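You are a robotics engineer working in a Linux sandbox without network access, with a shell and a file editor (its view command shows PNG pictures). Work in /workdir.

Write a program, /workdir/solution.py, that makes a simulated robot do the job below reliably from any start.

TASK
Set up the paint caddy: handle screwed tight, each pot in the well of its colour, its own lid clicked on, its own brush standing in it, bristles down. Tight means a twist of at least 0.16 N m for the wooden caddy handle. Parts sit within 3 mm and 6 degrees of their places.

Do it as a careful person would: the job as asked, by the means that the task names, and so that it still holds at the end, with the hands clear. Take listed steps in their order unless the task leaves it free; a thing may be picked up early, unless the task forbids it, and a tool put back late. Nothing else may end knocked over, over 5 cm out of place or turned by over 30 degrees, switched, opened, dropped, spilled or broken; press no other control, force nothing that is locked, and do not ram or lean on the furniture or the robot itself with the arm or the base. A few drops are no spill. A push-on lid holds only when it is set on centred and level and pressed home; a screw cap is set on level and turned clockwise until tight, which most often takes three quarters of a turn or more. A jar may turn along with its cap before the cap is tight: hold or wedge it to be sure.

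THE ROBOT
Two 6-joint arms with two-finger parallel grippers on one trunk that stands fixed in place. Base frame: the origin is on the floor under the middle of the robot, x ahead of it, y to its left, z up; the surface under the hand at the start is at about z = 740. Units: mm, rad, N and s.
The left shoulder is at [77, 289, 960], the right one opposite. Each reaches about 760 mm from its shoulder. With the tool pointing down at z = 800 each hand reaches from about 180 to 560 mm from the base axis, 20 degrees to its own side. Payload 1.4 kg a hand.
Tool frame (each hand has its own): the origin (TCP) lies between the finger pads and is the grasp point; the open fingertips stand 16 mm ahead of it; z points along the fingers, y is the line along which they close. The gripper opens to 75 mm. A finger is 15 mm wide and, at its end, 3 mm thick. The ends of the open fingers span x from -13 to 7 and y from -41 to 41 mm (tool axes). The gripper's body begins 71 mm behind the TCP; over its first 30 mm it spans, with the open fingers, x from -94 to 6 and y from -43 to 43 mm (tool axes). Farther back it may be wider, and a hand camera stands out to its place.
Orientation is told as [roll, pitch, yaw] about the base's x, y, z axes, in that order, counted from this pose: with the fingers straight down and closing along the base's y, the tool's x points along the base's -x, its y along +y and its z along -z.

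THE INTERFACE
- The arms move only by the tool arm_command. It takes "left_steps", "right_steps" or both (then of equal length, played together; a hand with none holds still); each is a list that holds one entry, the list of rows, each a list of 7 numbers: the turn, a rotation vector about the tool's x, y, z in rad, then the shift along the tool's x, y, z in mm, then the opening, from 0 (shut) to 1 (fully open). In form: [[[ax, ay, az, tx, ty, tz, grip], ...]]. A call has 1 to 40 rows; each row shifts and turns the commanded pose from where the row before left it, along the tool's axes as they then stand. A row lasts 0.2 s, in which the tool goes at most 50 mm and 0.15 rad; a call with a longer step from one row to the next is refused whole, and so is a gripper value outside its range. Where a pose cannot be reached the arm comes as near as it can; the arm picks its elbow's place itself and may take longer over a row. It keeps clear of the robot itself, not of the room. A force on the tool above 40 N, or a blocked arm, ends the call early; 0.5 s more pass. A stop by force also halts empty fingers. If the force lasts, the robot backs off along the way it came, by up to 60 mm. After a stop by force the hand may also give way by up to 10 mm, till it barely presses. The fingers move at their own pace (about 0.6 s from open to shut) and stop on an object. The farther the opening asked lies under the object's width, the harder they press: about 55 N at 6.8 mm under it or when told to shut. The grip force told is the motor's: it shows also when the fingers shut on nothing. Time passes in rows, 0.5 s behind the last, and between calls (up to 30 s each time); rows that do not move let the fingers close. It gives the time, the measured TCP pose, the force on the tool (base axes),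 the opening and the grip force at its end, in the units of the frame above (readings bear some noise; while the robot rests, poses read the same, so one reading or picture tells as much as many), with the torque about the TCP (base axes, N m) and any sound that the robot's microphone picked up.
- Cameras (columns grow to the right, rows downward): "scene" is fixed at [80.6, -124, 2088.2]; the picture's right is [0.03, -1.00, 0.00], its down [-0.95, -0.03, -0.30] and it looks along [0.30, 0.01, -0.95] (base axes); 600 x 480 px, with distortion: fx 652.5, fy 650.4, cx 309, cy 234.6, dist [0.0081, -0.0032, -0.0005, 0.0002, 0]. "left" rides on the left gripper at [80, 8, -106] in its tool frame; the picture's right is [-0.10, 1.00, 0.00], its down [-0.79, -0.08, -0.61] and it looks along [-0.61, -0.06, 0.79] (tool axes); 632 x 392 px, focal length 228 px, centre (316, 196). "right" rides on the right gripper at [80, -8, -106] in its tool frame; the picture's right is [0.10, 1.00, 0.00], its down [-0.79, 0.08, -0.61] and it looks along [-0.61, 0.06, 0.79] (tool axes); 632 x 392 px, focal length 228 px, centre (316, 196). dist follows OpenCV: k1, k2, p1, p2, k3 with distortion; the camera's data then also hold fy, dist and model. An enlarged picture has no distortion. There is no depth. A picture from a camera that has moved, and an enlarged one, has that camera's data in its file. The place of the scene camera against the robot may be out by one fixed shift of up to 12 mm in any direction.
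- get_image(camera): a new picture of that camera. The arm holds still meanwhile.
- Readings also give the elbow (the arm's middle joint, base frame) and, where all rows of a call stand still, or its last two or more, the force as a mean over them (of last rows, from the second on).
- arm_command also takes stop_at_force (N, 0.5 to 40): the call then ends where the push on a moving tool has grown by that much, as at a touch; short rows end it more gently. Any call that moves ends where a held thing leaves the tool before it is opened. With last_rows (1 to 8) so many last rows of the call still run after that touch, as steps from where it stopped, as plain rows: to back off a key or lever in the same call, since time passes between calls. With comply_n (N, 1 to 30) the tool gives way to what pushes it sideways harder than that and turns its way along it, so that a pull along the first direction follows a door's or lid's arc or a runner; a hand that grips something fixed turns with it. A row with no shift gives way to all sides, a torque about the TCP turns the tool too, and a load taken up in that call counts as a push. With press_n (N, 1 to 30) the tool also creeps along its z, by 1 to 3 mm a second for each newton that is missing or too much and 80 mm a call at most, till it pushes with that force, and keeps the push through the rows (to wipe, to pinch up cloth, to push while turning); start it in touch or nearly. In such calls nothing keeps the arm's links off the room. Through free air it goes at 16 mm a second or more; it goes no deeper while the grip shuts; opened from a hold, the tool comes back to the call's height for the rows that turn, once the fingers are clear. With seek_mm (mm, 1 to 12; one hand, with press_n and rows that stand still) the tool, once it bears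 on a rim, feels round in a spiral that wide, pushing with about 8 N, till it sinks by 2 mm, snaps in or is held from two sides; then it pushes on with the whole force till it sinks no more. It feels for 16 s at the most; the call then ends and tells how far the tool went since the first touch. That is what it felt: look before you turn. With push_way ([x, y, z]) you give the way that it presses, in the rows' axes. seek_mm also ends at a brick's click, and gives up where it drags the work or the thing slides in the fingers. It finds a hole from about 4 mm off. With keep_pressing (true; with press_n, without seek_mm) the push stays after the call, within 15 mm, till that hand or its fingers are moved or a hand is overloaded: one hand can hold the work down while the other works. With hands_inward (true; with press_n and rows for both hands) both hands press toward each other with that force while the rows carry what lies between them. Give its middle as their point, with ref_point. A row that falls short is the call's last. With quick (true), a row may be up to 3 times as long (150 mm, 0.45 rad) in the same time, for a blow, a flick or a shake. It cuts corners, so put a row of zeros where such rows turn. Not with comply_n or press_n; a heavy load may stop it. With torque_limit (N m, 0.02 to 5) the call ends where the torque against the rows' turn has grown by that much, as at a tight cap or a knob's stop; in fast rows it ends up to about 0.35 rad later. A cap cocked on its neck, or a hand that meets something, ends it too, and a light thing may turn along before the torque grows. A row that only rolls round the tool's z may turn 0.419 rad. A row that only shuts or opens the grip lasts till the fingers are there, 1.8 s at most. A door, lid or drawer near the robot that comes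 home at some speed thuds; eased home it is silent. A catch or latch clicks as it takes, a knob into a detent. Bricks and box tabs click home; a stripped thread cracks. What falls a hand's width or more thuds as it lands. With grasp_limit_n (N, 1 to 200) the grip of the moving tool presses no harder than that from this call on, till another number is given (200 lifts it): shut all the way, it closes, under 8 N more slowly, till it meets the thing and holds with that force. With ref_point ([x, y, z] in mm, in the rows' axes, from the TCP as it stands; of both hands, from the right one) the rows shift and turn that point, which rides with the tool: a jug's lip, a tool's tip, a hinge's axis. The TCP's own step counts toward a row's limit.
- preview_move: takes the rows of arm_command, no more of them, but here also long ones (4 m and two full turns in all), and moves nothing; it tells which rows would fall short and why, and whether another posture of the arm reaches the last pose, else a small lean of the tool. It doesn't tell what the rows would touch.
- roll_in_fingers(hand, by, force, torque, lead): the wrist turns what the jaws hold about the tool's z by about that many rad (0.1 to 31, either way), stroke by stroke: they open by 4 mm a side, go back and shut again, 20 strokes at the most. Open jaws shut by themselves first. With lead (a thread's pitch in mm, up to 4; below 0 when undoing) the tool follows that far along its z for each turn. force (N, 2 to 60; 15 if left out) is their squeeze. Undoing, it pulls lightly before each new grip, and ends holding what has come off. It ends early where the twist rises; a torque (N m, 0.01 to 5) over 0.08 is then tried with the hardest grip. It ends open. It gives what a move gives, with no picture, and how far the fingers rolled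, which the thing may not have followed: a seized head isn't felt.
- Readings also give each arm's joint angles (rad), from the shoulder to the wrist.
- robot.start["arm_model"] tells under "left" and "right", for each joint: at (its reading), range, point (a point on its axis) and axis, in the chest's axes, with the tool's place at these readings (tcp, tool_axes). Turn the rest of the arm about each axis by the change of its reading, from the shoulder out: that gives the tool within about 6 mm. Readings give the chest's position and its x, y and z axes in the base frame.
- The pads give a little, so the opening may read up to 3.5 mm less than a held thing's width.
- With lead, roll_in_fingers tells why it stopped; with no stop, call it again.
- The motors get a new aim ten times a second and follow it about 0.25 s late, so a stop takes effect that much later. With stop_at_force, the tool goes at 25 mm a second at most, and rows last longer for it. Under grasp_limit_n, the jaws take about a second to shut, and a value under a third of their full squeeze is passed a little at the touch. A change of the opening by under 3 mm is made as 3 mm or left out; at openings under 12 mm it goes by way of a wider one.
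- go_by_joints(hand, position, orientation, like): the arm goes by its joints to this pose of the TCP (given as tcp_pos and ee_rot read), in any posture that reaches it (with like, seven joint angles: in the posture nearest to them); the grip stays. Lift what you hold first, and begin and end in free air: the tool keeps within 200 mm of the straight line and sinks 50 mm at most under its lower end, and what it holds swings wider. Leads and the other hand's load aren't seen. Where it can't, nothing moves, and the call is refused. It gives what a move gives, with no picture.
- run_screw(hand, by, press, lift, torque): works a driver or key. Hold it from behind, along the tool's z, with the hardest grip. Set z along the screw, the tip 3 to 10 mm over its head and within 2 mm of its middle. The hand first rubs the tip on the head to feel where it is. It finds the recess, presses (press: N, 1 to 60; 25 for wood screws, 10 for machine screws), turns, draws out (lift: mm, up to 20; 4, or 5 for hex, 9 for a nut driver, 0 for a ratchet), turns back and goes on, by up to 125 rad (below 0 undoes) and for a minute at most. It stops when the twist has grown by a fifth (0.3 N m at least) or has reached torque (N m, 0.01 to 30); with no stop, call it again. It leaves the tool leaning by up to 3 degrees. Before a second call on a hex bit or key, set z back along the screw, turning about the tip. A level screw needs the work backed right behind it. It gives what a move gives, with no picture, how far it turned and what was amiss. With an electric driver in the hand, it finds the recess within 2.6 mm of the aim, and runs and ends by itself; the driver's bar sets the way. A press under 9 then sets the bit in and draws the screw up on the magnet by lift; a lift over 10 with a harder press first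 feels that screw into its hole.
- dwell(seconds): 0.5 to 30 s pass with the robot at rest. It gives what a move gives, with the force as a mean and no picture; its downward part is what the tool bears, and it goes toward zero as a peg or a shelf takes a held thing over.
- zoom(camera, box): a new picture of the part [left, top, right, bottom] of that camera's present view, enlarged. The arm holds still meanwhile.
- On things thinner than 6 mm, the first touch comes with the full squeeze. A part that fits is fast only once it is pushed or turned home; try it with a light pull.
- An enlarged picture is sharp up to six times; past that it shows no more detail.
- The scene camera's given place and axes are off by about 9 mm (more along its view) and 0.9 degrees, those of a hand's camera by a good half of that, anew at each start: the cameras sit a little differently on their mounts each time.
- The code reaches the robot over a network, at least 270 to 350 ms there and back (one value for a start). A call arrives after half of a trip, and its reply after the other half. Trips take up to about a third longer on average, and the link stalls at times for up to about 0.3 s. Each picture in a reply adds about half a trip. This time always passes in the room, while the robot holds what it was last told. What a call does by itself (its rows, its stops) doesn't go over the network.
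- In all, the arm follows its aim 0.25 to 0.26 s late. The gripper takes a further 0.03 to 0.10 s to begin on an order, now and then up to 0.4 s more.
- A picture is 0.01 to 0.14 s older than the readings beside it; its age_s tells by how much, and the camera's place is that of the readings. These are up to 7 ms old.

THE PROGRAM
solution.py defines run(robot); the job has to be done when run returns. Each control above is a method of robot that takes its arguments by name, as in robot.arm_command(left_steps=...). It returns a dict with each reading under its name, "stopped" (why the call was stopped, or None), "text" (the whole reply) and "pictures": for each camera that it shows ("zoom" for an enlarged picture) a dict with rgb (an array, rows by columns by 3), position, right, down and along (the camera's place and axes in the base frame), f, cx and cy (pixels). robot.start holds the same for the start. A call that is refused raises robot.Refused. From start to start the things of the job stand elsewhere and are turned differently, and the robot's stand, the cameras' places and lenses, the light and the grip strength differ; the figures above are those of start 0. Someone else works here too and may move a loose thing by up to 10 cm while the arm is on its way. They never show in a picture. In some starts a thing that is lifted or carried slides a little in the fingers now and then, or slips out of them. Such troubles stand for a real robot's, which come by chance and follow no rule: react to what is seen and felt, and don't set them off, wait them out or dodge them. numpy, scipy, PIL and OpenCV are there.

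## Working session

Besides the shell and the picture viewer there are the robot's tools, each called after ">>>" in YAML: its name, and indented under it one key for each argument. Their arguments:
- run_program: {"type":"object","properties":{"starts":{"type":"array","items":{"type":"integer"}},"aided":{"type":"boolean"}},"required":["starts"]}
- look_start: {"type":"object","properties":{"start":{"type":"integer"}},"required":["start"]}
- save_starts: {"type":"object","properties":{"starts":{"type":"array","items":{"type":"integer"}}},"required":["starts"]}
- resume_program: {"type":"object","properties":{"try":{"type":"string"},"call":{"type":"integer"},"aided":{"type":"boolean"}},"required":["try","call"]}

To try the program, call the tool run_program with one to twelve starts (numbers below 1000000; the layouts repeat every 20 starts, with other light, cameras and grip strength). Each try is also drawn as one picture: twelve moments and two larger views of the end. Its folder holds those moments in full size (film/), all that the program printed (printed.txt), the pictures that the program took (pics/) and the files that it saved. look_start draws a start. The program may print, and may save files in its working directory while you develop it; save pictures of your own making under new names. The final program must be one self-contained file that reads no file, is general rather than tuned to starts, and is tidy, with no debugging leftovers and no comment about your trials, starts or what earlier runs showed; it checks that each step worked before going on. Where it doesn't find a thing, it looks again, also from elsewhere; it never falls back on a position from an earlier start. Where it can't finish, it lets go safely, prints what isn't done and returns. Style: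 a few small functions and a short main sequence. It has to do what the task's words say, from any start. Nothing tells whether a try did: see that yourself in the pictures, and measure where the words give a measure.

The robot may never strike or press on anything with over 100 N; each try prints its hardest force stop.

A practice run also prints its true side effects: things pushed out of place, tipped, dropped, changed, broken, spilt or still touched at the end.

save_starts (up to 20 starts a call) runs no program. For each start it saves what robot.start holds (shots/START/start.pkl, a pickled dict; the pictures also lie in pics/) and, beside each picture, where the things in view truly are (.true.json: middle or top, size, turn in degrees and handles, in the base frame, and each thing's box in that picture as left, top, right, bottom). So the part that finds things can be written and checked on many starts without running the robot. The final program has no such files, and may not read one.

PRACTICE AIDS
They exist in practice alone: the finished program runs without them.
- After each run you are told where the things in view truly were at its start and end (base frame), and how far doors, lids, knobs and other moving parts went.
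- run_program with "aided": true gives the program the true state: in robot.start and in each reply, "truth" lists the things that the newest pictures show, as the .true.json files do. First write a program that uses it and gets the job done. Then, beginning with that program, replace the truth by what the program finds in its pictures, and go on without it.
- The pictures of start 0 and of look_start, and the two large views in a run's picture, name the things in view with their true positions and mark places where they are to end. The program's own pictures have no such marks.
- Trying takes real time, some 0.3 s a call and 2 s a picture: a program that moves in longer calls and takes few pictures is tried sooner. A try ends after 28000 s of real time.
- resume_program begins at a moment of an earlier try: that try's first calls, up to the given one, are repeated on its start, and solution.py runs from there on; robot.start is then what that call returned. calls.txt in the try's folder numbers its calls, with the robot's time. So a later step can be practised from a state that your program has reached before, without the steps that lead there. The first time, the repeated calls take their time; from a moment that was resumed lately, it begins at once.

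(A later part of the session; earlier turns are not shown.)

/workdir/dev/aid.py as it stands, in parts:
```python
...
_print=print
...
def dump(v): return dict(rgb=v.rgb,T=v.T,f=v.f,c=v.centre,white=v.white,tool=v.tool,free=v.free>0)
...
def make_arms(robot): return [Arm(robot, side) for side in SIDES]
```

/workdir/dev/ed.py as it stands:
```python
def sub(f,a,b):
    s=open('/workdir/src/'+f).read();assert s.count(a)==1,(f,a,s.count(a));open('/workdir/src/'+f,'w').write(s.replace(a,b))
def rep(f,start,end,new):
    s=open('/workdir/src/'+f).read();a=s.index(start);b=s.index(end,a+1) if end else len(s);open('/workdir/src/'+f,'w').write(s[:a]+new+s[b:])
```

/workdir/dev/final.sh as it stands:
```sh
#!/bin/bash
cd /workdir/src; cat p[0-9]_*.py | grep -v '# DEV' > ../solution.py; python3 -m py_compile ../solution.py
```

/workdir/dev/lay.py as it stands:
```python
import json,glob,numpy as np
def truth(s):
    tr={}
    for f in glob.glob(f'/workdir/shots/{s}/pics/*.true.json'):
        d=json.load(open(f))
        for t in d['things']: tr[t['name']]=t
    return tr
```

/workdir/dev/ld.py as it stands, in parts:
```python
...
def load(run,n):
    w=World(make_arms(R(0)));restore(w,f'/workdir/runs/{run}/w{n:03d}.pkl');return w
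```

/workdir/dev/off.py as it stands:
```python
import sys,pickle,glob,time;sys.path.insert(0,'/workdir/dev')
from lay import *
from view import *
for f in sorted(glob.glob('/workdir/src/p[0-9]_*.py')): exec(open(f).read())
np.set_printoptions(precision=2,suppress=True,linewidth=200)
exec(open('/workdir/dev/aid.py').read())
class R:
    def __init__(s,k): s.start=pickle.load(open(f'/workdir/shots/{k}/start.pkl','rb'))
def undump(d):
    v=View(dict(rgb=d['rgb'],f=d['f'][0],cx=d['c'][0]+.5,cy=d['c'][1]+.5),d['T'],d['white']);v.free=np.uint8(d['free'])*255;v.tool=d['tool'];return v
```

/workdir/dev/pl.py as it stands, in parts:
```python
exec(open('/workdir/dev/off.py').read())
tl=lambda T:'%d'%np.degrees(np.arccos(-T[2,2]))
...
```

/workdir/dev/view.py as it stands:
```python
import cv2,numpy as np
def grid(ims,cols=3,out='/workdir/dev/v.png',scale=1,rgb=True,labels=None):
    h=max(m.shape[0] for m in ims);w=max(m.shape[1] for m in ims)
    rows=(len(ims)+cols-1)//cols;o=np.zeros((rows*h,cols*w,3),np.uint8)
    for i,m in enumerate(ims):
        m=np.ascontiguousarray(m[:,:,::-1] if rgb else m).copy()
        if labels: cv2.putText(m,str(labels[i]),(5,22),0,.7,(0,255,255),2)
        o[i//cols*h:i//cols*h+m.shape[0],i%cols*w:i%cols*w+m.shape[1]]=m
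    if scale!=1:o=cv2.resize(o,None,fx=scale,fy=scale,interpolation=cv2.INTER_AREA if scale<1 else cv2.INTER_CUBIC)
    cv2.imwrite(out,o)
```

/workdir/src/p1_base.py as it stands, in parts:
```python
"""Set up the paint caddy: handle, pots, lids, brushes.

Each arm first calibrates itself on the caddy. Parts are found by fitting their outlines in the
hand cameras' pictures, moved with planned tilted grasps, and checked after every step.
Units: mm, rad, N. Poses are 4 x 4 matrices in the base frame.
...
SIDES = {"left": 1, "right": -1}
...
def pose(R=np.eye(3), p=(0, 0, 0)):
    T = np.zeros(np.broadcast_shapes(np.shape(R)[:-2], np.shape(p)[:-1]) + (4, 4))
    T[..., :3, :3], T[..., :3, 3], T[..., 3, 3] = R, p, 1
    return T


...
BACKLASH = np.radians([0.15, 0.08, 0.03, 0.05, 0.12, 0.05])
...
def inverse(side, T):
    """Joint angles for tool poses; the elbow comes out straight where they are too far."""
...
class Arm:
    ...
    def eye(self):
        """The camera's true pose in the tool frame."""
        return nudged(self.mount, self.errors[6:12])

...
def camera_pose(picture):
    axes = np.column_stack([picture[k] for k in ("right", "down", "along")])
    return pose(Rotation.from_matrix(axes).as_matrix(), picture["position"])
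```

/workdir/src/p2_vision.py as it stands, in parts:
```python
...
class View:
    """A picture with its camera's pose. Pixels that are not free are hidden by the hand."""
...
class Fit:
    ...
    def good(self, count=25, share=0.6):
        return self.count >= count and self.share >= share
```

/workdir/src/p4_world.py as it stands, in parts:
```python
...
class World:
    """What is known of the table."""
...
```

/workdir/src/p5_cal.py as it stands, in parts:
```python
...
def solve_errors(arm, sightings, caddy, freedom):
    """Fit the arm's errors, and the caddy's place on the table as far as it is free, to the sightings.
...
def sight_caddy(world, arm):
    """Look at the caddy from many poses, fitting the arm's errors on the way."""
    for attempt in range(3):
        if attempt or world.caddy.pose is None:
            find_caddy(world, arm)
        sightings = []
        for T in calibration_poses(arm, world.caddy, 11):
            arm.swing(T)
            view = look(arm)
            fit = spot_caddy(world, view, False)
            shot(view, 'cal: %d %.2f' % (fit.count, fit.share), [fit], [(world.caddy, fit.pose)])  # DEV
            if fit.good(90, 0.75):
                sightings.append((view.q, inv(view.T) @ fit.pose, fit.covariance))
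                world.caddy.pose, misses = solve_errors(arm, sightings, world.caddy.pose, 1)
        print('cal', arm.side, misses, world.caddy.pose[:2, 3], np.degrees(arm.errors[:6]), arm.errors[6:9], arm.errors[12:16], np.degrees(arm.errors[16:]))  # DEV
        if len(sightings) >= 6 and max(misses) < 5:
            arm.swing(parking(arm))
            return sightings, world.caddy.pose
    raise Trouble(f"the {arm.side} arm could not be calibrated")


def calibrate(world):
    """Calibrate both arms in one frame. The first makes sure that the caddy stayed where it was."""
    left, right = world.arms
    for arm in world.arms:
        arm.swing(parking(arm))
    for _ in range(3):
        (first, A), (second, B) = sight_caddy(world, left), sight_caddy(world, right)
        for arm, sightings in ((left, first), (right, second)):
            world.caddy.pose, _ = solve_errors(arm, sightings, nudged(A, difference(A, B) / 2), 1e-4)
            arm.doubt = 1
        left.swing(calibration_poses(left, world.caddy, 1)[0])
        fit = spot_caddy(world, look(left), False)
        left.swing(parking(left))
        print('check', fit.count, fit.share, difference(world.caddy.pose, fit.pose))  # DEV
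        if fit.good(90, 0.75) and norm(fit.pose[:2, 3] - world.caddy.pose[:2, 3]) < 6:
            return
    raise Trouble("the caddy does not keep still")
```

```bash
cd /workdir; cat runs/060_start188/pics/072_left.json | head -c 700; echo; cat > dev/cr.py <<'E'
exec(open('/workdir/dev/off.py').read())
import json,os
from PIL import Image
def pic(f):
    j=json.load(open(f[:-3]+'json'));j=j.get('camera',j) if isinstance(j.get('camera'),dict) else j
    j['rgb']=np.array(Image.open(f).convert('RGB'));return j
class Replay:
    Refused=KeyError
    def __init__(s,run):
        d='/workdir/runs/%s/pics/'%run
        s.files=[f for f in sorted(glob.glob(d+'*.png')) if not f.startswith(d+'000')]
        s.start=dict(R(0).start);s.start['pictures']={k:pic(d+'000_%s.png'%k) for k in SIDES}
    def get_image(s,camera):
        f=s.files.pop(0);assert camera in f,(camera,f);s.last=f;p=pic(f)
        arm=s.arms[camera];q=inverse(camera,camera_pose(p)@inv(arm.mount));arm.slack=np.clip(arm.slack-(q-arm.q),-BACKLASH,BACKLASH);arm.q=q
        return dict(pictures={camera:p})
def replay(run):
    r=Replay(run);arms=make_arms(R(0))
    for a in arms:
        a.robot=r;a.lens=View(r.start['pictures'][a.side],np.eye(4));a.swing=lambda T:None
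    r.arms={a.side:a for a in arms}
    return r,World(arms)
E
cat > /tmp/t.py <<'E'
exec(open('/workdir/dev/cr.py').read())
r,w=replay('060_start188')
ims={}
def shot2(view,tag,fits=(),things=(),s=shot):
    ims[os.path.basename(r.last)]=s(view,tag,fits,things);_print(os.path.basename(r.last),tag,end='; ')
shot=shot2
try: calibrate(w)
except Exception as e: _print(repr(e))
pickle.dump(ims,open('/tmp/ims.pkl','wb'))
E
cd /tmp; python3 /tmp/t.py 2>&1 | cut -c1-900
```

```text
{"position": [345.4, -79.2, 974.2], "right": [0.2333, 0.9674, 0.0985], "down": [0.1327, -0.132, 0.9823], "along": [0.9634, -0.2161, -0.1591], "f": 228.3, "cx": 316.0, "cy": 196.0, "age_s": 0.022}
005_left.png find: 22 0.14; 008_left.png find: 283 0.99; 010_left.png cal: 156 0.98; 013_left.png cal: 249 0.98; 016_left.png cal: 145 0.68; 019_left.png cal: 151 0.95; 021_left.png cal: 212 0.99; 024_left.png cal: 148 0.94; 026_left.png cal: 216 0.70; 029_left.png cal: 232 0.78; 032_left.png cal: 237 0.81; 034_left.png cal: 217 0.77; 037_left.png cal: 167 0.85; cal left [1.3 0.9 0.9 1.8 2.  0.8 0.7 0.9 0.7] [ 582.2 -296.3] [-0.   0.3 -1.  -3.7 -0.4  4.5] [ 4.2 -0.9  0.8] [-0.1  0.   0.   1.9] [ 0.2 -0.3]
041_right.png cal: 122 0.69; 044_right.png cal: 147 1.00; 046_right.png cal: 276 0.94; 049_right.png cal: 98 0.54; 051_right.png cal: 119 0.69; 054_right.png cal: 170 0.77; 057_right.png cal: 283 0.99; 060_right.png cal: 154 0.84; 063_right.png cal: 177 1.00; 065_right.png cal: 226 0.74; 068_right.png cal: 141 0.92; cal right [0.7 0.6 0.9 1.4 0.8 0.9 0.6] [ 567.6 -290.1] [-0.   0.  -0.3 -1.8  0.4  1.4] [ 3.  -2.2 -0.2] [-0.   0.  -0.  -2.3] [ 0.2 -0.9]
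check 224 0.7368421052631579 [ 2.  -2.3 -0.1  0.  -0.  -0. ]
076_left.png cal: 233 0.76; 078_left.png cal: 202 0.98; 081_left.png cal: 193 0.81; 083_left.png cal: 204 0.80; 086_left.png cal: 196 0.94; 088_left.png cal: 293 0.97; 090_left.png cal: 222 0.72; 093_left.png cal: 244 0.80; 095_left.png cal: 185 0.76; 097_left.png cal: 189 0.96; 100_left.png cal: 215 0.80; cal left [1.3 1.1 1.2 1.8 1.5 0.7 1.2 0.8 0.7 1.9] [ 581.  -294.5] [-0.   0.4 -1.1 -3.5 -0.4  4.5] [ 5.1  0.2 -0.6] [-0.1  0.  -0.   0.4] [ 0.1 -0.5]
103_right.png cal: 154 0.64; 106_right.png cal: 96 0.59; 108_right.png cal: 235 0.81; 111_right.png cal: 237 0.77; 113_right.png cal: 144 0.80; 116_right.png cal: 283 0.99; 118_right.png cal: 140 0.76; 120_right.png cal: 280 0.91; 123_right.png cal: 178 0.98; 125_right.png cal: 230 0.75; 127_right.png cal: 144 0.91; cal right [0.8 1.8 1.  1.8 0.7 1.1 0.7 1. ] [ 568.8 -289.4] [-0.   0.2 -0.1 -2.2  0.3  1.3] [ 3.4 -3.4  0.4] [-0.  -0.  -0.   0.9] [ 0.1 -0.8]
check 229 0.745928338762215 [-0.4  1.2  0.9  0.  -0.   0. ]
135_left.png cal: 232 0.76; 137_left.png cal: 197 0.97; 139_left.png cal: 195 0.82; 141_left.png cal: 202 0.80; 144_left.png cal: 200 0.95; 146_left.png cal: 292 0.96; 148_left.png cal: 220 0.71; 150_left.png cal: 246 0.81; 152_left.png cal: 186 0.77; 155_left.png cal: 191 0.97; 157_left.png cal: 215 0.80; cal left [2.3 1.3 1.2 1.9 1.6 0.9 0.9 1.  1.  1.7] [ 580.8 -294.3] [-0.   0.3 -1.1 -3.5 -0.5  4.5] [ 5.   0.5 -0.8] [-0.1  0.  -0.   0.1] [ 0.1 -0.5]
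160_right.png cal: 139 0.80; 163_right.png cal: 63 0.26; 165_right.png cal: 231 0.83; 167_right.png cal: 112 0.66; 169_right.png cal: 157 0.68; 172_right.png cal: 286 0.99; 174_right.png cal: 167 0.76; 176_right.png cal: 133 0.72; 178_right.png cal: 219 0.72; 181_right.png cal: 152 0.80; 183_right.png cal: 139 0.87; cal right [1.2 0.7 1.5 1.6 0.7 1.2] [ 569.5 -289.2] [-0.  -0.  -0.4 -2.   0.3  1.4] [ 3.3 -3.7  2. ] [-0.   0.   0.   0.9] [ 0.1 -0.7]
check 224 0.7320261437908496 [-0.5  1.4  0.7  0.  -0.   0. ]
Trouble('the caddy does not keep still')
```

```bash
cd /workdir; python3 - <<'E'
exec(open('/workdir/dev/ed.py').read())
f='p5_cal.py'
sub(f,'''            if fit.good(90, 0.75):
                sightings.append((view.q, inv(view.T) @ fit.pose, fit.covariance))
                world.caddy.pose, misses = solve_errors(arm, sightings, world.caddy.pose, 1)
''','''            if fit.good(90, 0.65):
                sightings.append((view.q, inv(view.T) @ fit.pose, fit.covariance))
                world.caddy.pose, misses = solve_errors(arm, sightings, world.caddy.pose, 1)
        while len(sightings) >= 6 and max(misses) > 4:
            print('drop', misses)  # DEV
            del sightings[np.argmax(misses)]
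            world.caddy.pose, misses = solve_errors(arm, sightings, world.caddy.pose, 1)
''')
sub(f,"        if len(sightings) >= 6 and max(misses) < 5:\n","        if len(sightings) >= 6:\n")
sub(f,"        if fit.good(90, 0.75) and norm(fit.pose[:2, 3] - world.caddy.pose[:2, 3]) < 6:","        if fit.good(60, 0.5) and norm(fit.pose[:2, 3] - world.caddy.pose[:2, 3]) < 8:")
E
cat > /tmp/t.py <<'E'
exec(open('/workdir/dev/cr.py').read())
for run in sys.argv[1:]:
    r,w=replay(run);tags=[]
    def shot(view,tag,*a): tags.append(tag.split()[-1][1:] if tag[0]=='c' else 'F'+tag[5:])
    out=[]
    def print(*a):
        if a[0]=='cal': out.append('%s n%d max%.1f'%(a[1][0],len(a[2]),max(a[2])))
        elif a[0]=='drop': out.append('drop%.1f'%max(a[1]))
        else: out.append('check %d %.2f %.1f'%(a[1],a[2],norm(a[3][:2])))
    try: calibrate(w)
    except Exception as e: out.append(repr(e))
    _print(run,''.join(t for t in tags if t[0]=='F'),'low',sorted(t for t in tags if t[0]!='F' and t<'.75' and t!='.00'),*out,(w.caddy.pose[:2,3]-truth(int(run[9:])%20)['paint caddy']['centre'][:2]).round(),flush=True)
E
cd /tmp; export OMP_NUM_THREADS=1 OPENBLAS_NUM_THREADS=1; (python3 /tmp/t.py $(cd /workdir/runs; ls -d 060_*) > /tmp/c0.txt 2>&1 & python3 /tmp/t.py $(cd /workdir/runs; ls -d 053_*) > /tmp/c1.txt 2>&1; wait); cat /tmp/c0.txt /tmp/c1.txt | tr -d "'" | cut -c1-220
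```

```text
060_start187 F 246 1.00 low [] l n11 max1.9 r n11 max3.0 check 156 0.99 1.4 [ 5. -3.]
060_start188 F 22 0.14F 283 0.99 low [.54, .68, .69, .69, .70, .74] l n11 max1.9 r n10 max3.7 check 224 0.74 3.3 [15. -3.]
060_start189 F 307 1.00 low [] l n11 max1.3 r n11 max2.1 check 256 0.98 0.9 [-3.  0.]
060_start190 F 304 1.00 low [] l n11 max1.9 r n11 max3.2 check 155 0.97 2.4 [ 6. -0.]
060_start191 F 239 0.99 low [] l n11 max1.8 r n11 max1.7 check 159 0.99 1.0 [6. 2.]
060_start192 F 248 0.97 low [] l n11 max1.7 r n11 max1.5 check 157 0.99 2.9 [-6. -3.]
060_start193 F 228 1.00 low [] l n11 max1.8 r n11 max1.9 check 156 0.98 3.6 [-10.   1.]
060_start194 F 306 0.99 low [] l n11 max2.2 r n11 max1.6 check 154 0.96 2.5 [ 8. -2.]
060_start195 F 305 0.99 low [] l n11 max1.5 r n11 max2.0 check 153 0.97 2.8 [-3.  3.]
060_start196 F 254 0.98 low [] l n11 max1.8 r n11 max1.5 check 154 0.97 3.0 [-1.  1.]
053_start177 F 275 0.98 low [] l n11 max1.9 r n11 max2.3 check 157 0.98 2.5 [-6.  1.]
053_start178 F 262 0.99 low [] l n11 max1.5 r n11 max1.9 check 158 0.99 3.3 [-8. -4.]
053_start179 F 258 0.99 low [] l n11 max1.6 r n11 max1.6 check 159 0.99 2.1 [ 2. -3.]
053_start180 F 279 0.98 low [] l n11 max2.0 r n11 max2.5 check 152 0.96 1.4 [ 0. -4.]
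053_start181 F 286 1.00 low [] l n11 max1.9 drop4.6 r n10 max2.5 check 156 0.99 2.1 [-10.  -9.]
053_start182 F 290 1.00 low [] l n11 max2.2 r n11 max2.0 check 158 0.99 3.0 [-6. -4.]
053_start183 F 271 0.98 low [] l n11 max1.8 r n11 max1.5 check 155 0.99 2.2 [-2.  0.]
053_start184 F 290 0.99 low [] l n11 max1.7 r n11 max1.7 check 156 0.99 2.5 [-1. -5.]
053_start185 F 290 1.00 low [] l n11 max1.4 r n11 max1.9 check 158 0.99 3.2 [-4.  0.]
053_start186 F 57 0.20F 294 0.95 low [.67] l n11 max1.6 r n11 max3.8 check 230 0.97 1.9 [4. 9.]
```

```bash
cd /workdir; dev/final.sh; python3 dev/lint.py; cp solution.py dev/final_061.py
```

```text
long __init__ 30
unused arg outline eye
undefined set()
```

>>> run_program:
  starts: [197,198,199,200,201,202,203,206,208,228]

```text
start 197: the program ran to its end; ended at 1480 s after 690 calls; force stops 0; side effects: none; picture: runs/061_start197/film.png
truly, at the start (base frame, mm): paint caddy middle [482.0, 53.0, 764.0], turned -97.0 degrees; red paint pot middle [314.0, 218.0, 771.0], turned -5.0 degrees; red chubby brush middle [532.0, -223.0, 822.0], turned -96.0 degrees; yellow paint pot middle [575.0, 305.0, 771.0], turned 96.0 degrees; yellow chubby brush middle [527.0, -268.0, 822.0], turned -96.0 degrees; green paint pot middle [631.0, 79.0, 771.0], turned 150.0 degrees; green chubby brush middle [523.0, -314.0, 822.0], turned -96.0 degrees; blue paint pot middle [471.0, 333.0, 771.0], turned -34.0 degrees; blue chubby brush middle [536.0, -177.0, 822.0], turned -96.0 degrees; wooden caddy handle middle [319.0, -280.0, 757.0], turned -83.0 degrees; red funnel lid middle [315.0, -3.0, 751.0], turned 123.0 degrees; yellow funnel lid middle [358.0, 329.0, 751.0], turned 32.0 degrees; green funnel lid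 middle [406.0, -229.0, 751.0], turned 162.0 degrees; blue funnel lid middle [350.0, -103.0, 751.0], turned -133.0 degrees; brush block middle [530.0, -245.0, 764.0], turned -96.0 degrees
truly, at the end (base frame, mm): paint caddy middle [483.0, 52.0, 764.0], turned -97.0 degrees; red paint pot middle [506.0, 187.0, 779.0], turned 0.0 degrees; red chubby brush middle [507.0, 187.0, 827.0], turned -36.0 degrees; yellow paint pot middle [496.0, 113.0, 779.0], turned 18.0 degrees; yellow chubby brush middle [496.0, 113.0, 826.0], turned -43.0 degrees; green paint pot middle [482.0, -10.0, 779.0], turned -121.0 degrees; green chubby brush middle [481.0, -11.0, 826.0], turned -61.0 degrees; blue paint pot middle [472.0, -85.0, 779.0], turned -106.0 degrees; blue chubby brush middle [471.0, -86.0, 826.0], turned -84.0 degrees; wooden caddy handle middle [489.0, 51.0, 827.0], turned -83.0 degrees; red funnel lid middle [506.0, 187.0, 811.0], turned 158.0 degrees; yellow funnel lid middle [496.0, 113.0, 811.0], turned -60.0 degrees; green funnel lid middle [482.0, -10.0, 811.0], turned -134.0 degrees; blue funnel lid middle [472.0, -85.0, 811.0], turned -147.0 degrees
The caddy is set up.

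start 198: the program ran to its end; ended at 1557 s after 755 calls; force stops 0; side effects: none; picture: runs/061_start198/film.png
truly, at the start (base frame, mm): paint caddy middle [471.0, 99.0, 764.0], turned 91.0 degrees; red paint pot middle [429.0, 539.0, 771.0], turned -52.0 degrees; red chubby brush middle [513.0, -183.0, 822.0], turned -74.0 degrees; yellow paint pot middle [246.0, 167.0, 771.0], turned 78.0 degrees; yellow chubby brush middle [526.0, -227.0, 822.0], turned -74.0 degrees; green paint pot middle [554.0, 393.0, 771.0], turned -154.0 degrees; green chubby brush middle [539.0, -271.0, 822.0], turned -74.0 degrees; blue paint pot middle [430.0, 350.0, 771.0], turned -131.0 degrees; blue chubby brush middle [501.0, -138.0, 822.0], turned -74.0 degrees; wooden caddy handle middle [355.0, 82.0, 757.0], turned -118.0 degrees; red funnel lid middle [323.0, 287.0, 751.0], turned 125.0 degrees; yellow funnel lid middle [228.0, 312.0, 751.0], turned 71.0 degrees; green funnel lid middle [318.0, -117.0, 751.0], turned 172.0 degrees; blue funnel lid middle [573.0, 226.0, 751.0], turned 95.0 degrees; brush block middle [520.0, -205.0, 764.0], turned -74.0 degrees
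truly, at the end (base frame, mm): paint caddy middle [471.0, 97.0, 764.0], turned 91.0 degrees; red paint pot middle [467.0, -40.0, 779.0], turned -128.0 degrees; red chubby brush middle [466.0, -41.0, 827.0], turned 9.0 degrees; yellow paint pot middle [466.0, 35.0, 779.0], turned -11.0 degrees; yellow chubby brush middle [465.0, 35.0, 827.0], turned 0.0 degrees; green paint pot middle [465.0, 159.0, 779.0], turned -21.0 degrees; green chubby brush middle [466.0, 160.0, 826.0], turned -44.0 degrees; blue paint pot middle [463.0, 234.0, 779.0], turned 158.0 degrees; blue chubby brush middle [462.0, 234.0, 826.0], turned -24.0 degrees; wooden caddy handle middle [465.0, 97.0, 827.0], turned 144.0 degrees; red funnel lid middle [467.0, -40.0, 811.0], turned 119.0 degrees; yellow funnel lid middle [466.0, 35.0, 811.0], turned -6.0 degrees; green funnel lid middle [465.0, 159.0, 811.0], turned 155.0 degrees; blue funnel lid middle [463.0, 234.0, 811.0], turned 109.0 degrees
The caddy is set up.

start 199: the program ran to its end; ended at 1552 s after 747 calls; force stops 0; side effects: none; picture: runs/061_start199/film.png
truly, at the start (base frame, mm): paint caddy middle [478.0, 46.0, 764.0], turned -104.0 degrees; red paint pot middle [389.0, 327.0, 771.0], turned 141.0 degrees; red chubby brush middle [488.0, -260.0, 822.0], turned -84.0 degrees; yellow paint pot middle [597.0, 394.0, 771.0], turned -5.0 degrees; yellow chubby brush middle [492.0, -306.0, 822.0], turned -84.0 degrees; green paint pot middle [366.0, 417.0, 771.0], turned -70.0 degrees; blue paint pot middle [249.0, 148.0, 771.0], turned 83.0 degrees; blue chubby brush middle [483.0, -214.0, 822.0], turned -84.0 degrees; wooden caddy handle middle [307.0, -193.0, 757.0], turned -6.0 degrees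; red funnel lid middle [254.0, -93.0, 751.0], turned 111.0 degrees; yellow funnel lid middle [335.0, 38.0, 751.0], turned 116.0 degrees; green funnel lid middle [304.0, -297.0, 751.0], turned 136.0 degrees; blue funnel lid middle [256.0, 265.0, 751.0], turned -32.0 degrees; brush block middle [490.0, -283.0, 764.0], turned -84.0 degrees
truly, at the end (base frame, mm): paint caddy middle [479.0, 44.0, 764.0], turned -104.0 degrees; red paint pot middle [519.0, 175.0, 779.0], turned 121.0 degrees; red chubby brush middle [520.0, 175.0, 826.0], turned -57.0 degrees; yellow paint pot middle [500.0, 103.0, 779.0], turned -104.0 degrees; yellow chubby brush middle [501.0, 103.0, 826.0], turned -9.0 degrees; green paint pot middle [470.0, -17.0, 779.0], turned 131.0 degrees; green chubby brush middle [471.0, -17.0, 826.0], turned -46.0 degrees; blue paint pot middle [450.0, -90.0, 779.0], turned 51.0 degrees; blue chubby brush middle [450.0, -90.0, 826.0], turned -69.0 degrees; wooden caddy handle middle [485.0, 43.0, 827.0], turned 171.0 degrees; red funnel lid middle [519.0, 175.0, 811.0], turned -178.0 degrees; yellow funnel lid middle [500.0, 103.0, 811.0], turned -156.0 degrees; green funnel lid middle [470.0, -17.0, 811.0], turned 167.0 degrees; blue funnel lid middle [450.0, -90.0, 811.0], turned 14.0 degrees; brush block middle [490.0, -283.0, 764.0], turned -84.0 degrees
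The caddy is set up.

start 200: the program ran to its end; ended at 1531 s after 724 calls; force stops 0; side effects: none; picture: runs/061_start200/film.png
truly, at the start (base frame, mm): paint caddy middle [535.0, -65.0, 764.0], turned -91.0 degrees; red paint pot middle [466.0, 194.0, 771.0], turned 69.0 degrees; red chubby brush middle [428.0, -357.0, 822.0], turned -58.0 degrees; yellow paint pot middle [611.0, 162.0, 771.0], turned 90.0 degrees; yellow chubby brush middle [453.0, -396.0, 822.0], turned -58.0 degrees; green paint pot middle [498.0, 281.0, 771.0], turned -71.0 degrees; green chubby brush middle [478.0, -434.0, 822.0], turned -58.0 degrees; blue paint pot middle [375.0, 276.0, 771.0], turned 108.0 degrees; blue chubby brush middle [404.0, -318.0, 822.0], turned -58.0 degrees; wooden caddy handle middle [394.0, 52.0, 757.0], turned -2.0 degrees; red funnel lid middle [668.0, -171.0, 751.0], turned 99.0 degrees; yellow funnel lid middle [348.0, 163.0, 751.0], turned 162.0 degrees; green funnel lid middle [327.0, -100.0, 751.0], turned -168.0 degrees; blue funnel lid middle [635.0, 14.0, 751.0], turned -88.0 degrees; brush block middle [441.0, -376.0, 764.0], turned -58.0 degrees
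truly, at the end (base frame, mm): paint caddy middle [534.0, -65.0, 764.0], turned -91.0 degrees; red paint pot middle [543.0, 72.0, 779.0], turned 56.0 degrees; red chubby brush middle [544.0, 72.0, 827.0], turned -53.0 degrees; yellow paint pot middle [542.0, -3.0, 779.0], turned 41.0 degrees; yellow chubby brush middle [541.0, -3.0, 826.0], turned -23.0 degrees; green paint pot middle [539.0, -127.0, 779.0], turned -42.0 degrees; green chubby brush middle [538.0, -127.0, 826.0], turned -22.0 degrees; blue paint pot middle [538.0, -202.0, 779.0], turned 70.0 degrees; blue chubby brush middle [538.0, -201.0, 826.0], turned -40.0 degrees; wooden caddy handle middle [540.0, -65.0, 827.0], turned 73.0 degrees; red funnel lid middle [543.0, 72.0, 811.0], turned 91.0 degrees; yellow funnel lid middle [542.0, -3.0, 811.0], turned 136.0 degrees; green funnel lid middle [539.0, -127.0, 811.0], turned -145.0 degrees; blue funnel lid middle [538.0, -202.0, 811.0], turned -132.0 degrees; brush block middle [441.0, -376.0, 764.0], turned -58.0 degrees
The caddy is set up.

start 201: the program ran to its end; ended at 1516 s after 707 calls; force stops 0; side effects: none; picture: runs/061_start201/film.png
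truly, at the start (base frame, mm): paint caddy middle [441.0, 6.0, 764.0], turned -89.0 degrees; red paint pot middle [553.0, 100.0, 771.0], turned -47.0 degrees; red chubby brush middle [403.0, -336.0, 822.0], turned -58.0 degrees; yellow paint pot middle [648.0, 276.0, 771.0], turned -115.0 degrees; yellow chubby brush middle [428.0, -375.0, 822.0], turned -58.0 degrees; green paint pot middle [587.0, -15.0, 771.0], turned -4.0 degrees; green chubby brush middle [453.0, -413.0, 822.0], turned -58.0 degrees; blue paint pot middle [486.0, 324.0, 771.0], turned -165.0 degrees; blue chubby brush middle [379.0, -297.0, 822.0], turned -58.0 degrees; wooden caddy handle middle [570.0, -130.0, 757.0], turned 40.0 degrees; red funnel lid middle [301.0, -74.0, 751.0], turned -91.0 degrees; yellow funnel lid middle [321.0, 132.0, 751.0], turned 152.0 degrees; green funnel lid middle [545.0, -286.0, 751.0], turned -156.0 degrees; blue funnel lid middle [317.0, 19.0, 751.0], turned -53.0 degrees; brush block middle [416.0, -355.0, 764.0], turned -58.0 degrees
truly, at the end (base frame, mm): paint caddy middle [441.0, 6.0, 764.0], turned -89.0 degrees; red paint pot middle [444.0, 143.0, 779.0], turned -47.0 degrees; red chubby brush middle [445.0, 145.0, 827.0], turned -33.0 degrees; yellow paint pot middle [446.0, 68.0, 779.0], turned 173.0 degrees; yellow chubby brush middle [445.0, 67.0, 827.0], turned 9.0 degrees; green paint pot middle [447.0, -56.0, 779.0], turned 39.0 degrees; green chubby brush middle [446.0, -57.0, 826.0], turned -9.0 degrees; blue paint pot middle [449.0, -131.0, 779.0], turned 127.0 degrees; blue chubby brush middle [448.0, -131.0, 826.0], turned -34.0 degrees; wooden caddy handle middle [447.0, 6.0, 827.0], turned 170.0 degrees; red funnel lid middle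 [444.0, 143.0, 811.0], turned -54.0 degrees; yellow funnel lid middle [446.0, 68.0, 811.0], turned 103.0 degrees; green funnel lid middle [447.0, -56.0, 811.0], turned -66.0 degrees; blue funnel lid middle [449.0, -131.0, 811.0], turned -83.0 degrees; brush block middle [416.0, -355.0, 764.0], turned -58.0 degrees
The caddy is set up.

start 202: the program ran to its end; ended at 1420 s after 699 calls; force stops 0; side effects: none; picture: runs/061_start202/film.png
truly, at the start (base frame, mm): paint caddy middle [472.0, 36.0, 764.0], turned -92.0 degrees; red paint pot middle [529.0, 262.0, 771.0], turned -19.0 degrees; red chubby brush middle [433.0, -250.0, 822.0], turned -78.0 degrees; yellow paint pot middle [520.0, 428.0, 771.0], turned 75.0 degrees; yellow chubby brush middle [442.0, -295.0, 822.0], turned -78.0 degrees; green paint pot middle [652.0, 279.0, 771.0], turned -166.0 degrees; green chubby brush middle [452.0, -340.0, 822.0], turned -78.0 degrees; blue paint pot middle [612.0, 116.0, 771.0], turned 43.0 degrees; blue chubby brush middle [423.0, -205.0, 822.0], turned -78.0 degrees; wooden caddy handle middle [273.0, 174.0, 757.0], turned -115.0 degrees; red funnel lid middle [331.0, -96.0, 751.0], turned -93.0 degrees; yellow funnel lid middle [435.0, 363.0, 751.0], turned 174.0 degrees; green funnel lid middle [365.0, 170.0, 751.0], turned 73.0 degrees; blue funnel lid middle [598.0, -60.0, 751.0], turned 64.0 degrees; brush block middle [438.0, -273.0, 764.0], turned -78.0 degrees
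truly, at the end (base frame, mm): paint caddy middle [473.0, 33.0, 764.0], turned -92.0 degrees; red paint pot middle [484.0, 169.0, 779.0], turned -26.0 degrees; red chubby brush middle [483.0, 169.0, 826.0], turned -39.0 degrees; yellow paint pot middle [482.0, 95.0, 779.0], turned 115.0 degrees; yellow chubby brush middle [482.0, 94.0, 826.0], turned 3.0 degrees; green paint pot middle [478.0, -30.0, 779.0], turned -142.0 degrees; green chubby brush middle [478.0, -31.0, 826.0], turned -38.0 degrees; blue paint pot middle [475.0, -104.0, 779.0], turned -1.0 degrees; blue chubby brush middle [475.0, -104.0, 827.0], turned -69.0 degrees; wooden caddy handle middle [479.0, 33.0, 827.0], turned -159.0 degrees; red funnel lid middle [484.0, 169.0, 811.0], turned -51.0 degrees; yellow funnel lid middle [482.0, 95.0, 811.0], turned 82.0 degrees; green funnel lid middle [478.0, -30.0, 811.0], turned 88.0 degrees; blue funnel lid middle [475.0, -104.0, 811.0], turned 47.0 degrees; brush block middle [438.0, -273.0, 764.0], turned -78.0 degrees
The caddy is set up.

start 203: the program ran to its end; ended at 1538 s after 757 calls; force stops 0; side effects: none; picture: runs/061_start203/film.png
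truly, at the start (base frame, mm): paint caddy middle [493.0, 29.0, 764.0], turned -87.0 degrees; red paint pot middle [330.0, 402.0, 771.0], turned 50.0 degrees; red chubby brush middle [532.0, -258.0, 822.0], turned -69.0 degrees; yellow paint pot middle [579.0, 453.0, 771.0], turned -60.0 degrees; yellow chubby brush middle [549.0, -301.0, 822.0], turned -69.0 degrees; green paint pot middle [277.0, 184.0, 771.0], turned 11.0 degrees; green chubby brush middle [565.0, -344.0, 822.0], turned -69.0 degrees; blue paint pot middle [586.0, 273.0, 771.0], turned 176.0 degrees; blue chubby brush middle [516.0, -215.0, 822.0], turned -69.0 degrees; wooden caddy handle middle [638.0, -109.0, 757.0], turned -54.0 degrees; red funnel lid middle [309.0, -100.0, 751.0], turned 134.0 degrees; yellow funnel lid middle [473.0, 262.0, 751.0], turned 53.0 degrees; green funnel lid middle [425.0, -205.0, 751.0], turned 43.0 degrees; blue funnel lid middle [371.0, 135.0, 751.0], turned -137.0 degrees; brush block middle [541.0, -280.0, 764.0], turned -69.0 degrees
truly, at the end (base frame, mm): paint caddy middle [493.0, 27.0, 764.0], turned -87.0 degrees; red paint pot middle [492.0, 164.0, 779.0], turned 8.0 degrees; red chubby brush middle [492.0, 163.0, 826.0], turned -36.0 degrees; yellow paint pot middle [497.0, 89.0, 779.0], turned -141.0 degrees; yellow chubby brush middle [497.0, 88.0, 826.0], turned -35.0 degrees; green paint pot middle [503.0, -34.0, 779.0], turned 24.0 degrees; green chubby brush middle [502.0, -34.0, 826.0], turned -25.0 degrees; blue paint pot middle [505.0, -109.0, 779.0], turned 123.0 degrees; blue chubby brush middle [505.0, -109.0, 826.0], turned -52.0 degrees; wooden caddy handle middle [499.0, 27.0, 827.0], turned 29.0 degrees; red funnel lid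 middle [492.0, 164.0, 811.0], turned 178.0 degrees; yellow funnel lid middle [497.0, 89.0, 811.0], turned 31.0 degrees; green funnel lid middle [503.0, -34.0, 811.0], turned 88.0 degrees; blue funnel lid middle [505.0, -109.0, 811.0], turned -167.0 degrees
The caddy is set up.

start 206: the program ran to its end; ended at 1565 s after 762 calls; force stops 0; side effects: none; picture: runs/061_start206/film.png
truly, at the start (base frame, mm): paint caddy middle [667.0, -200.0, 764.0], turned 93.0 degrees; red paint pot middle [392.0, 344.0, 771.0], turned 156.0 degrees; red chubby brush middle [455.0, -326.0, 822.0], turned -89.0 degrees; yellow paint pot middle [571.0, 241.0, 771.0], turned 22.0 degrees; yellow chubby brush middle [456.0, -372.0, 822.0], turned -89.0 degrees; green paint pot middle [608.0, 334.0, 771.0], turned -9.0 degrees; green chubby brush middle [457.0, -418.0, 822.0], turned -89.0 degrees; blue paint pot middle [543.0, 19.0, 771.0], turned 148.0 degrees; blue chubby brush middle [454.0, -280.0, 822.0], turned -89.0 degrees; wooden caddy handle middle [329.0, -241.0, 757.0], turned 123.0 degrees; red funnel lid middle [674.0, 129.0, 751.0], turned 85.0 degrees; yellow funnel lid middle [501.0, -84.0, 751.0], turned 98.0 degrees; green funnel lid middle [544.0, -179.0, 751.0], turned -41.0 degrees; blue funnel lid middle [380.0, 32.0, 751.0], turned 8.0 degrees; brush block middle [456.0, -349.0, 764.0], turned -89.0 degrees
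truly, at the end (base frame, mm): paint caddy middle [635.0, -208.0, 764.0], turned 95.0 degrees; red paint pot middle [639.0, -345.0, 779.0], turned 36.0 degrees; red chubby brush middle [638.0, -345.0, 826.0], turned -89.0 degrees; yellow paint pot middle [633.0, -270.0, 779.0], turned -19.0 degrees; yellow chubby brush middle [632.0, -270.0, 826.0], turned -37.0 degrees; green paint pot middle [624.0, -147.0, 779.0], turned -59.0 degrees; green chubby brush middle [624.0, -148.0, 826.0], turned -60.0 degrees; blue paint pot middle [617.0, -71.0, 779.0], turned 124.0 degrees; blue chubby brush middle [617.0, -71.0, 826.0], turned -72.0 degrees; wooden caddy handle middle [629.0, -208.0, 827.0], turned -129.0 degrees; red funnel lid middle [639.0, -345.0, 811.0], turned 6.0 degrees; yellow funnel lid middle [633.0, -270.0, 811.0], turned 126.0 degrees; green funnel lid middle [624.0, -147.0, 811.0], turned -78.0 degrees; blue funnel lid middle [617.0, -71.0, 811.0], turned -23.0 degrees; brush block middle [456.0, -349.0, 764.0], turned -89.0 degrees
The caddy is set up.

start 208: the program ran to its end; ended at 1668 s after 798 calls; force stops 0; side effects: none; picture: runs/061_start208/film.png
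truly, at the start (base frame, mm): paint caddy middle [560.0, -290.0, 764.0], turned -91.0 degrees; red paint pot middle [309.0, 279.0, 771.0], turned 3.0 degrees; red chubby brush middle [460.0, -292.0, 822.0], turned -90.0 degrees; yellow paint pot middle [553.0, 188.0, 771.0], turned -124.0 degrees; yellow chubby brush middle [460.0, -338.0, 822.0], turned -90.0 degrees; green paint pot middle [637.0, 220.0, 771.0], turned -46.0 degrees; green chubby brush middle [460.0, -384.0, 822.0], turned -90.0 degrees; blue paint pot middle [512.0, 378.0, 771.0], turned 95.0 degrees; blue chubby brush middle [460.0, -246.0, 822.0], turned -90.0 degrees; wooden caddy handle middle [275.0, -122.0, 757.0], turned -98.0 degrees; red funnel lid middle [397.0, 109.0, 751.0], turned 151.0 degrees; yellow funnel lid middle [496.0, 85.0, 751.0], turned -169.0 degrees; green funnel lid middle [280.0, 42.0, 751.0], turned -127.0 degrees; blue funnel lid middle [496.0, -2.0, 751.0], turned -20.0 degrees; brush block middle [460.0, -315.0, 764.0], turned -90.0 degrees
truly, at the end (base frame, mm): paint caddy middle [561.0, -291.0, 764.0], turned -91.0 degrees; red paint pot middle [570.0, -154.0, 779.0], turned -58.0 degrees; red chubby brush middle [569.0, -155.0, 826.0], turned -72.0 degrees; yellow paint pot middle [568.0, -229.0, 779.0], turned 174.0 degrees; yellow chubby brush middle [568.0, -230.0, 826.0], turned -32.0 degrees; green paint pot middle [566.0, -353.0, 779.0], turned -79.0 degrees; green chubby brush middle [565.0, -352.0, 826.0], turned -85.0 degrees; blue paint pot middle [565.0, -428.0, 779.0], turned -2.0 degrees; blue chubby brush middle [565.0, -428.0, 826.0], turned -115.0 degrees; wooden caddy handle middle [567.0, -291.0, 827.0], turned -78.0 degrees;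 red funnel lid middle [570.0, -154.0, 811.0], turned 120.0 degrees; yellow funnel lid middle [568.0, -229.0, 811.0], turned 94.0 degrees; green funnel lid middle [566.0, -353.0, 811.0], turned -135.0 degrees; blue funnel lid middle [565.0, -428.0, 811.0], turned -57.0 degrees; brush block middle [460.0, -315.0, 764.0], turned -90.0 degrees
The caddy is set up.

start 228: the program ran to its end; ended at 1861 s after 867 calls; force stops 0; side effects: none; picture: runs/061_start228/film.png
truly, at the start (base frame, mm): paint caddy middle [560.0, -290.0, 764.0], turned -91.0 degrees; red paint pot middle [309.0, 279.0, 771.0], turned 3.0 degrees; red chubby brush middle [460.0, -292.0, 822.0], turned -90.0 degrees; yellow paint pot middle [553.0, 188.0, 771.0], turned -124.0 degrees; yellow chubby brush middle [460.0, -338.0, 822.0], turned -90.0 degrees; green paint pot middle [637.0, 220.0, 771.0], turned -46.0 degrees; green chubby brush middle [460.0, -384.0, 822.0], turned -90.0 degrees; blue paint pot middle [512.0, 378.0, 771.0], turned 95.0 degrees; blue chubby brush middle [460.0, -246.0, 822.0], turned -90.0 degrees; wooden caddy handle middle [275.0, -122.0, 757.0], turned -98.0 degrees; red funnel lid middle [397.0, 109.0, 751.0], turned 151.0 degrees; yellow funnel lid middle [496.0, 85.0, 751.0], turned -169.0 degrees; green funnel lid middle [280.0, 42.0, 751.0], turned -127.0 degrees; blue funnel lid middle [496.0, -2.0, 751.0], turned -20.0 degrees; brush block middle [460.0, -315.0, 764.0], turned -90.0 degrees
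truly, at the end (base frame, mm): paint caddy middle [560.0, -290.0, 764.0], turned -91.0 degrees; red paint pot middle [568.0, -153.0, 779.0], turned -60.0 degrees; red chubby brush middle [567.0, -153.0, 827.0], turned -73.0 degrees; yellow paint pot middle [566.0, -228.0, 779.0], turned 172.0 degrees; yellow chubby brush middle [566.0, -228.0, 827.0], turned -30.0 degrees; green paint pot middle [565.0, -352.0, 779.0], turned -85.0 degrees; green chubby brush middle [564.0, -351.0, 826.0], turned -85.0 degrees; blue paint pot middle [563.0, -428.0, 779.0], turned -38.0 degrees; blue chubby brush middle [562.0, -428.0, 826.0], turned -111.0 degrees; wooden caddy handle middle [566.0, -290.0, 827.0], turned -79.0 degrees; red funnel lid middle [568.0, -153.0, 811.0], turned 118.0 degrees; yellow funnel lid middle [566.0, -228.0, 811.0], turned 99.0 degrees; green funnel lid middle [565.0, -352.0, 811.0], turned -136.0 degrees; blue funnel lid middle [563.0, -428.0, 811.0], turned -55.0 degrees; brush block middle [460.0, -315.0, 764.0], turned -90.0 degrees
Setback: the blue pot is not where it was
The caddy is set up.
```

```bash
cd /workdir; cat > dev/ends.py <<'E'
import cv2,glob,sys,numpy as np
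ims=[]
for d in sorted(glob.glob('/workdir/runs/%s_*'%sys.argv[1])):
    best=None
    fs=sorted(glob.glob(d+'/pics/*_left.png')+glob.glob(d+'/pics/*_right.png'),key=lambda f:int(f.split('/')[-1].split('_')[0]))[-20:]
    for f in fs:
        im=cv2.imread(f);h=cv2.cvtColor(im,cv2.COLOR_BGR2HSV);m=(h[...,1]>140)&(h[...,2]>50)
        c=[(m&(abs((h[...,0].astype(int)-x+90)%180-90)<9)) for x in (0,25,62,110)];n=min(k[:260].sum() for k in c)
        if best is None or n>best[0]:
            ys,xs=np.nonzero(sum(c)[:300]);best=n,im,int(np.median(xs)),int(np.median(ys))
    _,im,x,y=best;x=np.clip(x-200,0,232);y=np.clip(y-125,0,142)
    im=im[y:y+250,x:x+400][::-1,::-1].copy();cv2.putText(im,d[-3:],(5,20),0,0.7,(0,255,255),2);ims.append(im)
while len(ims)%3: ims.append(ims[0]*0)
cv2.imwrite('/workdir/dev/v.png',np.vstack([np.hstack(ims[i:i+3]) for i in range(0,len(ims),3)]))
E
python3 dev/ends.py 061
```

```text
numpy/_core/fromnumeric.py:3860: RuntimeWarning: Mean of empty slice.
  return _methods._mean(a, axis=axis, dtype=dtype,
numpy/_core/_methods.py:144: RuntimeWarning: invalid value encountered in scalar divide
  ret = ret.dtype.type(ret / rcount)
Traceback (most recent call last):
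  File "/workdir/dev/ends.py", line 10, in <module>
    ys,xs=np.nonzero(sum(c)[:300]);best=n,im,int(np.median(xs)),int(np.median(ys))
                                             ~~~^^^^^^^^^^^^^^^
ValueError: cannot convert float NaN to integer
```

View /workdir/dev/v.png

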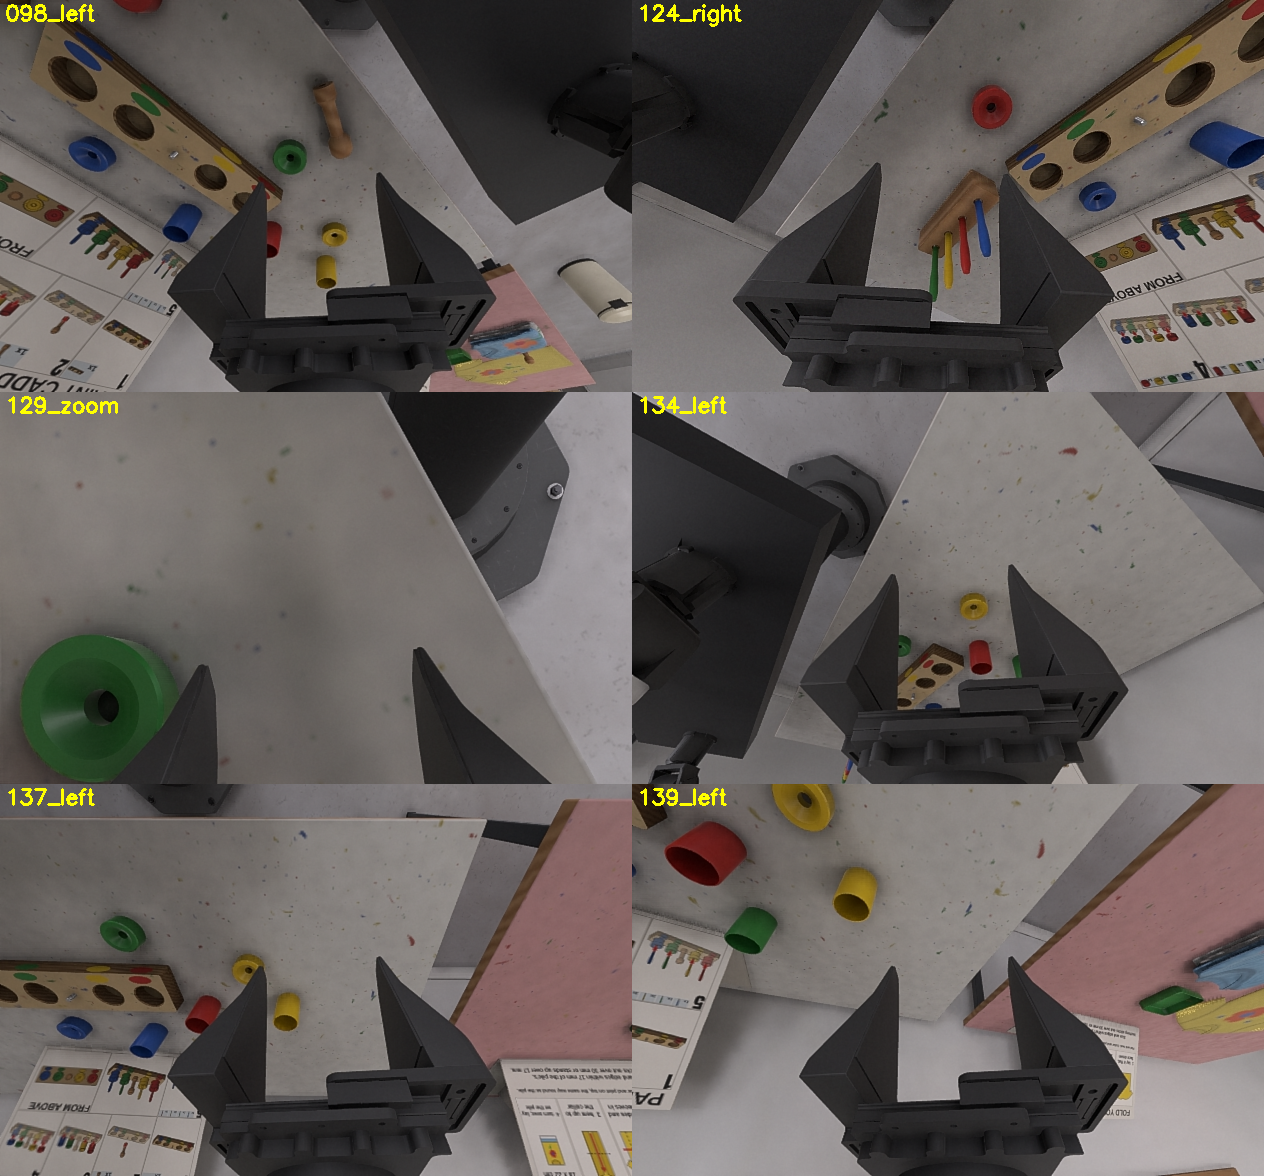

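```bash
cd /workdir; sed -i 's/if best is None or n>best\[0\]:/if n>(best[0] if best else 0):/' dev/ends.py; python3 dev/ends.py 061 && echo ok
```

```text
ok
```

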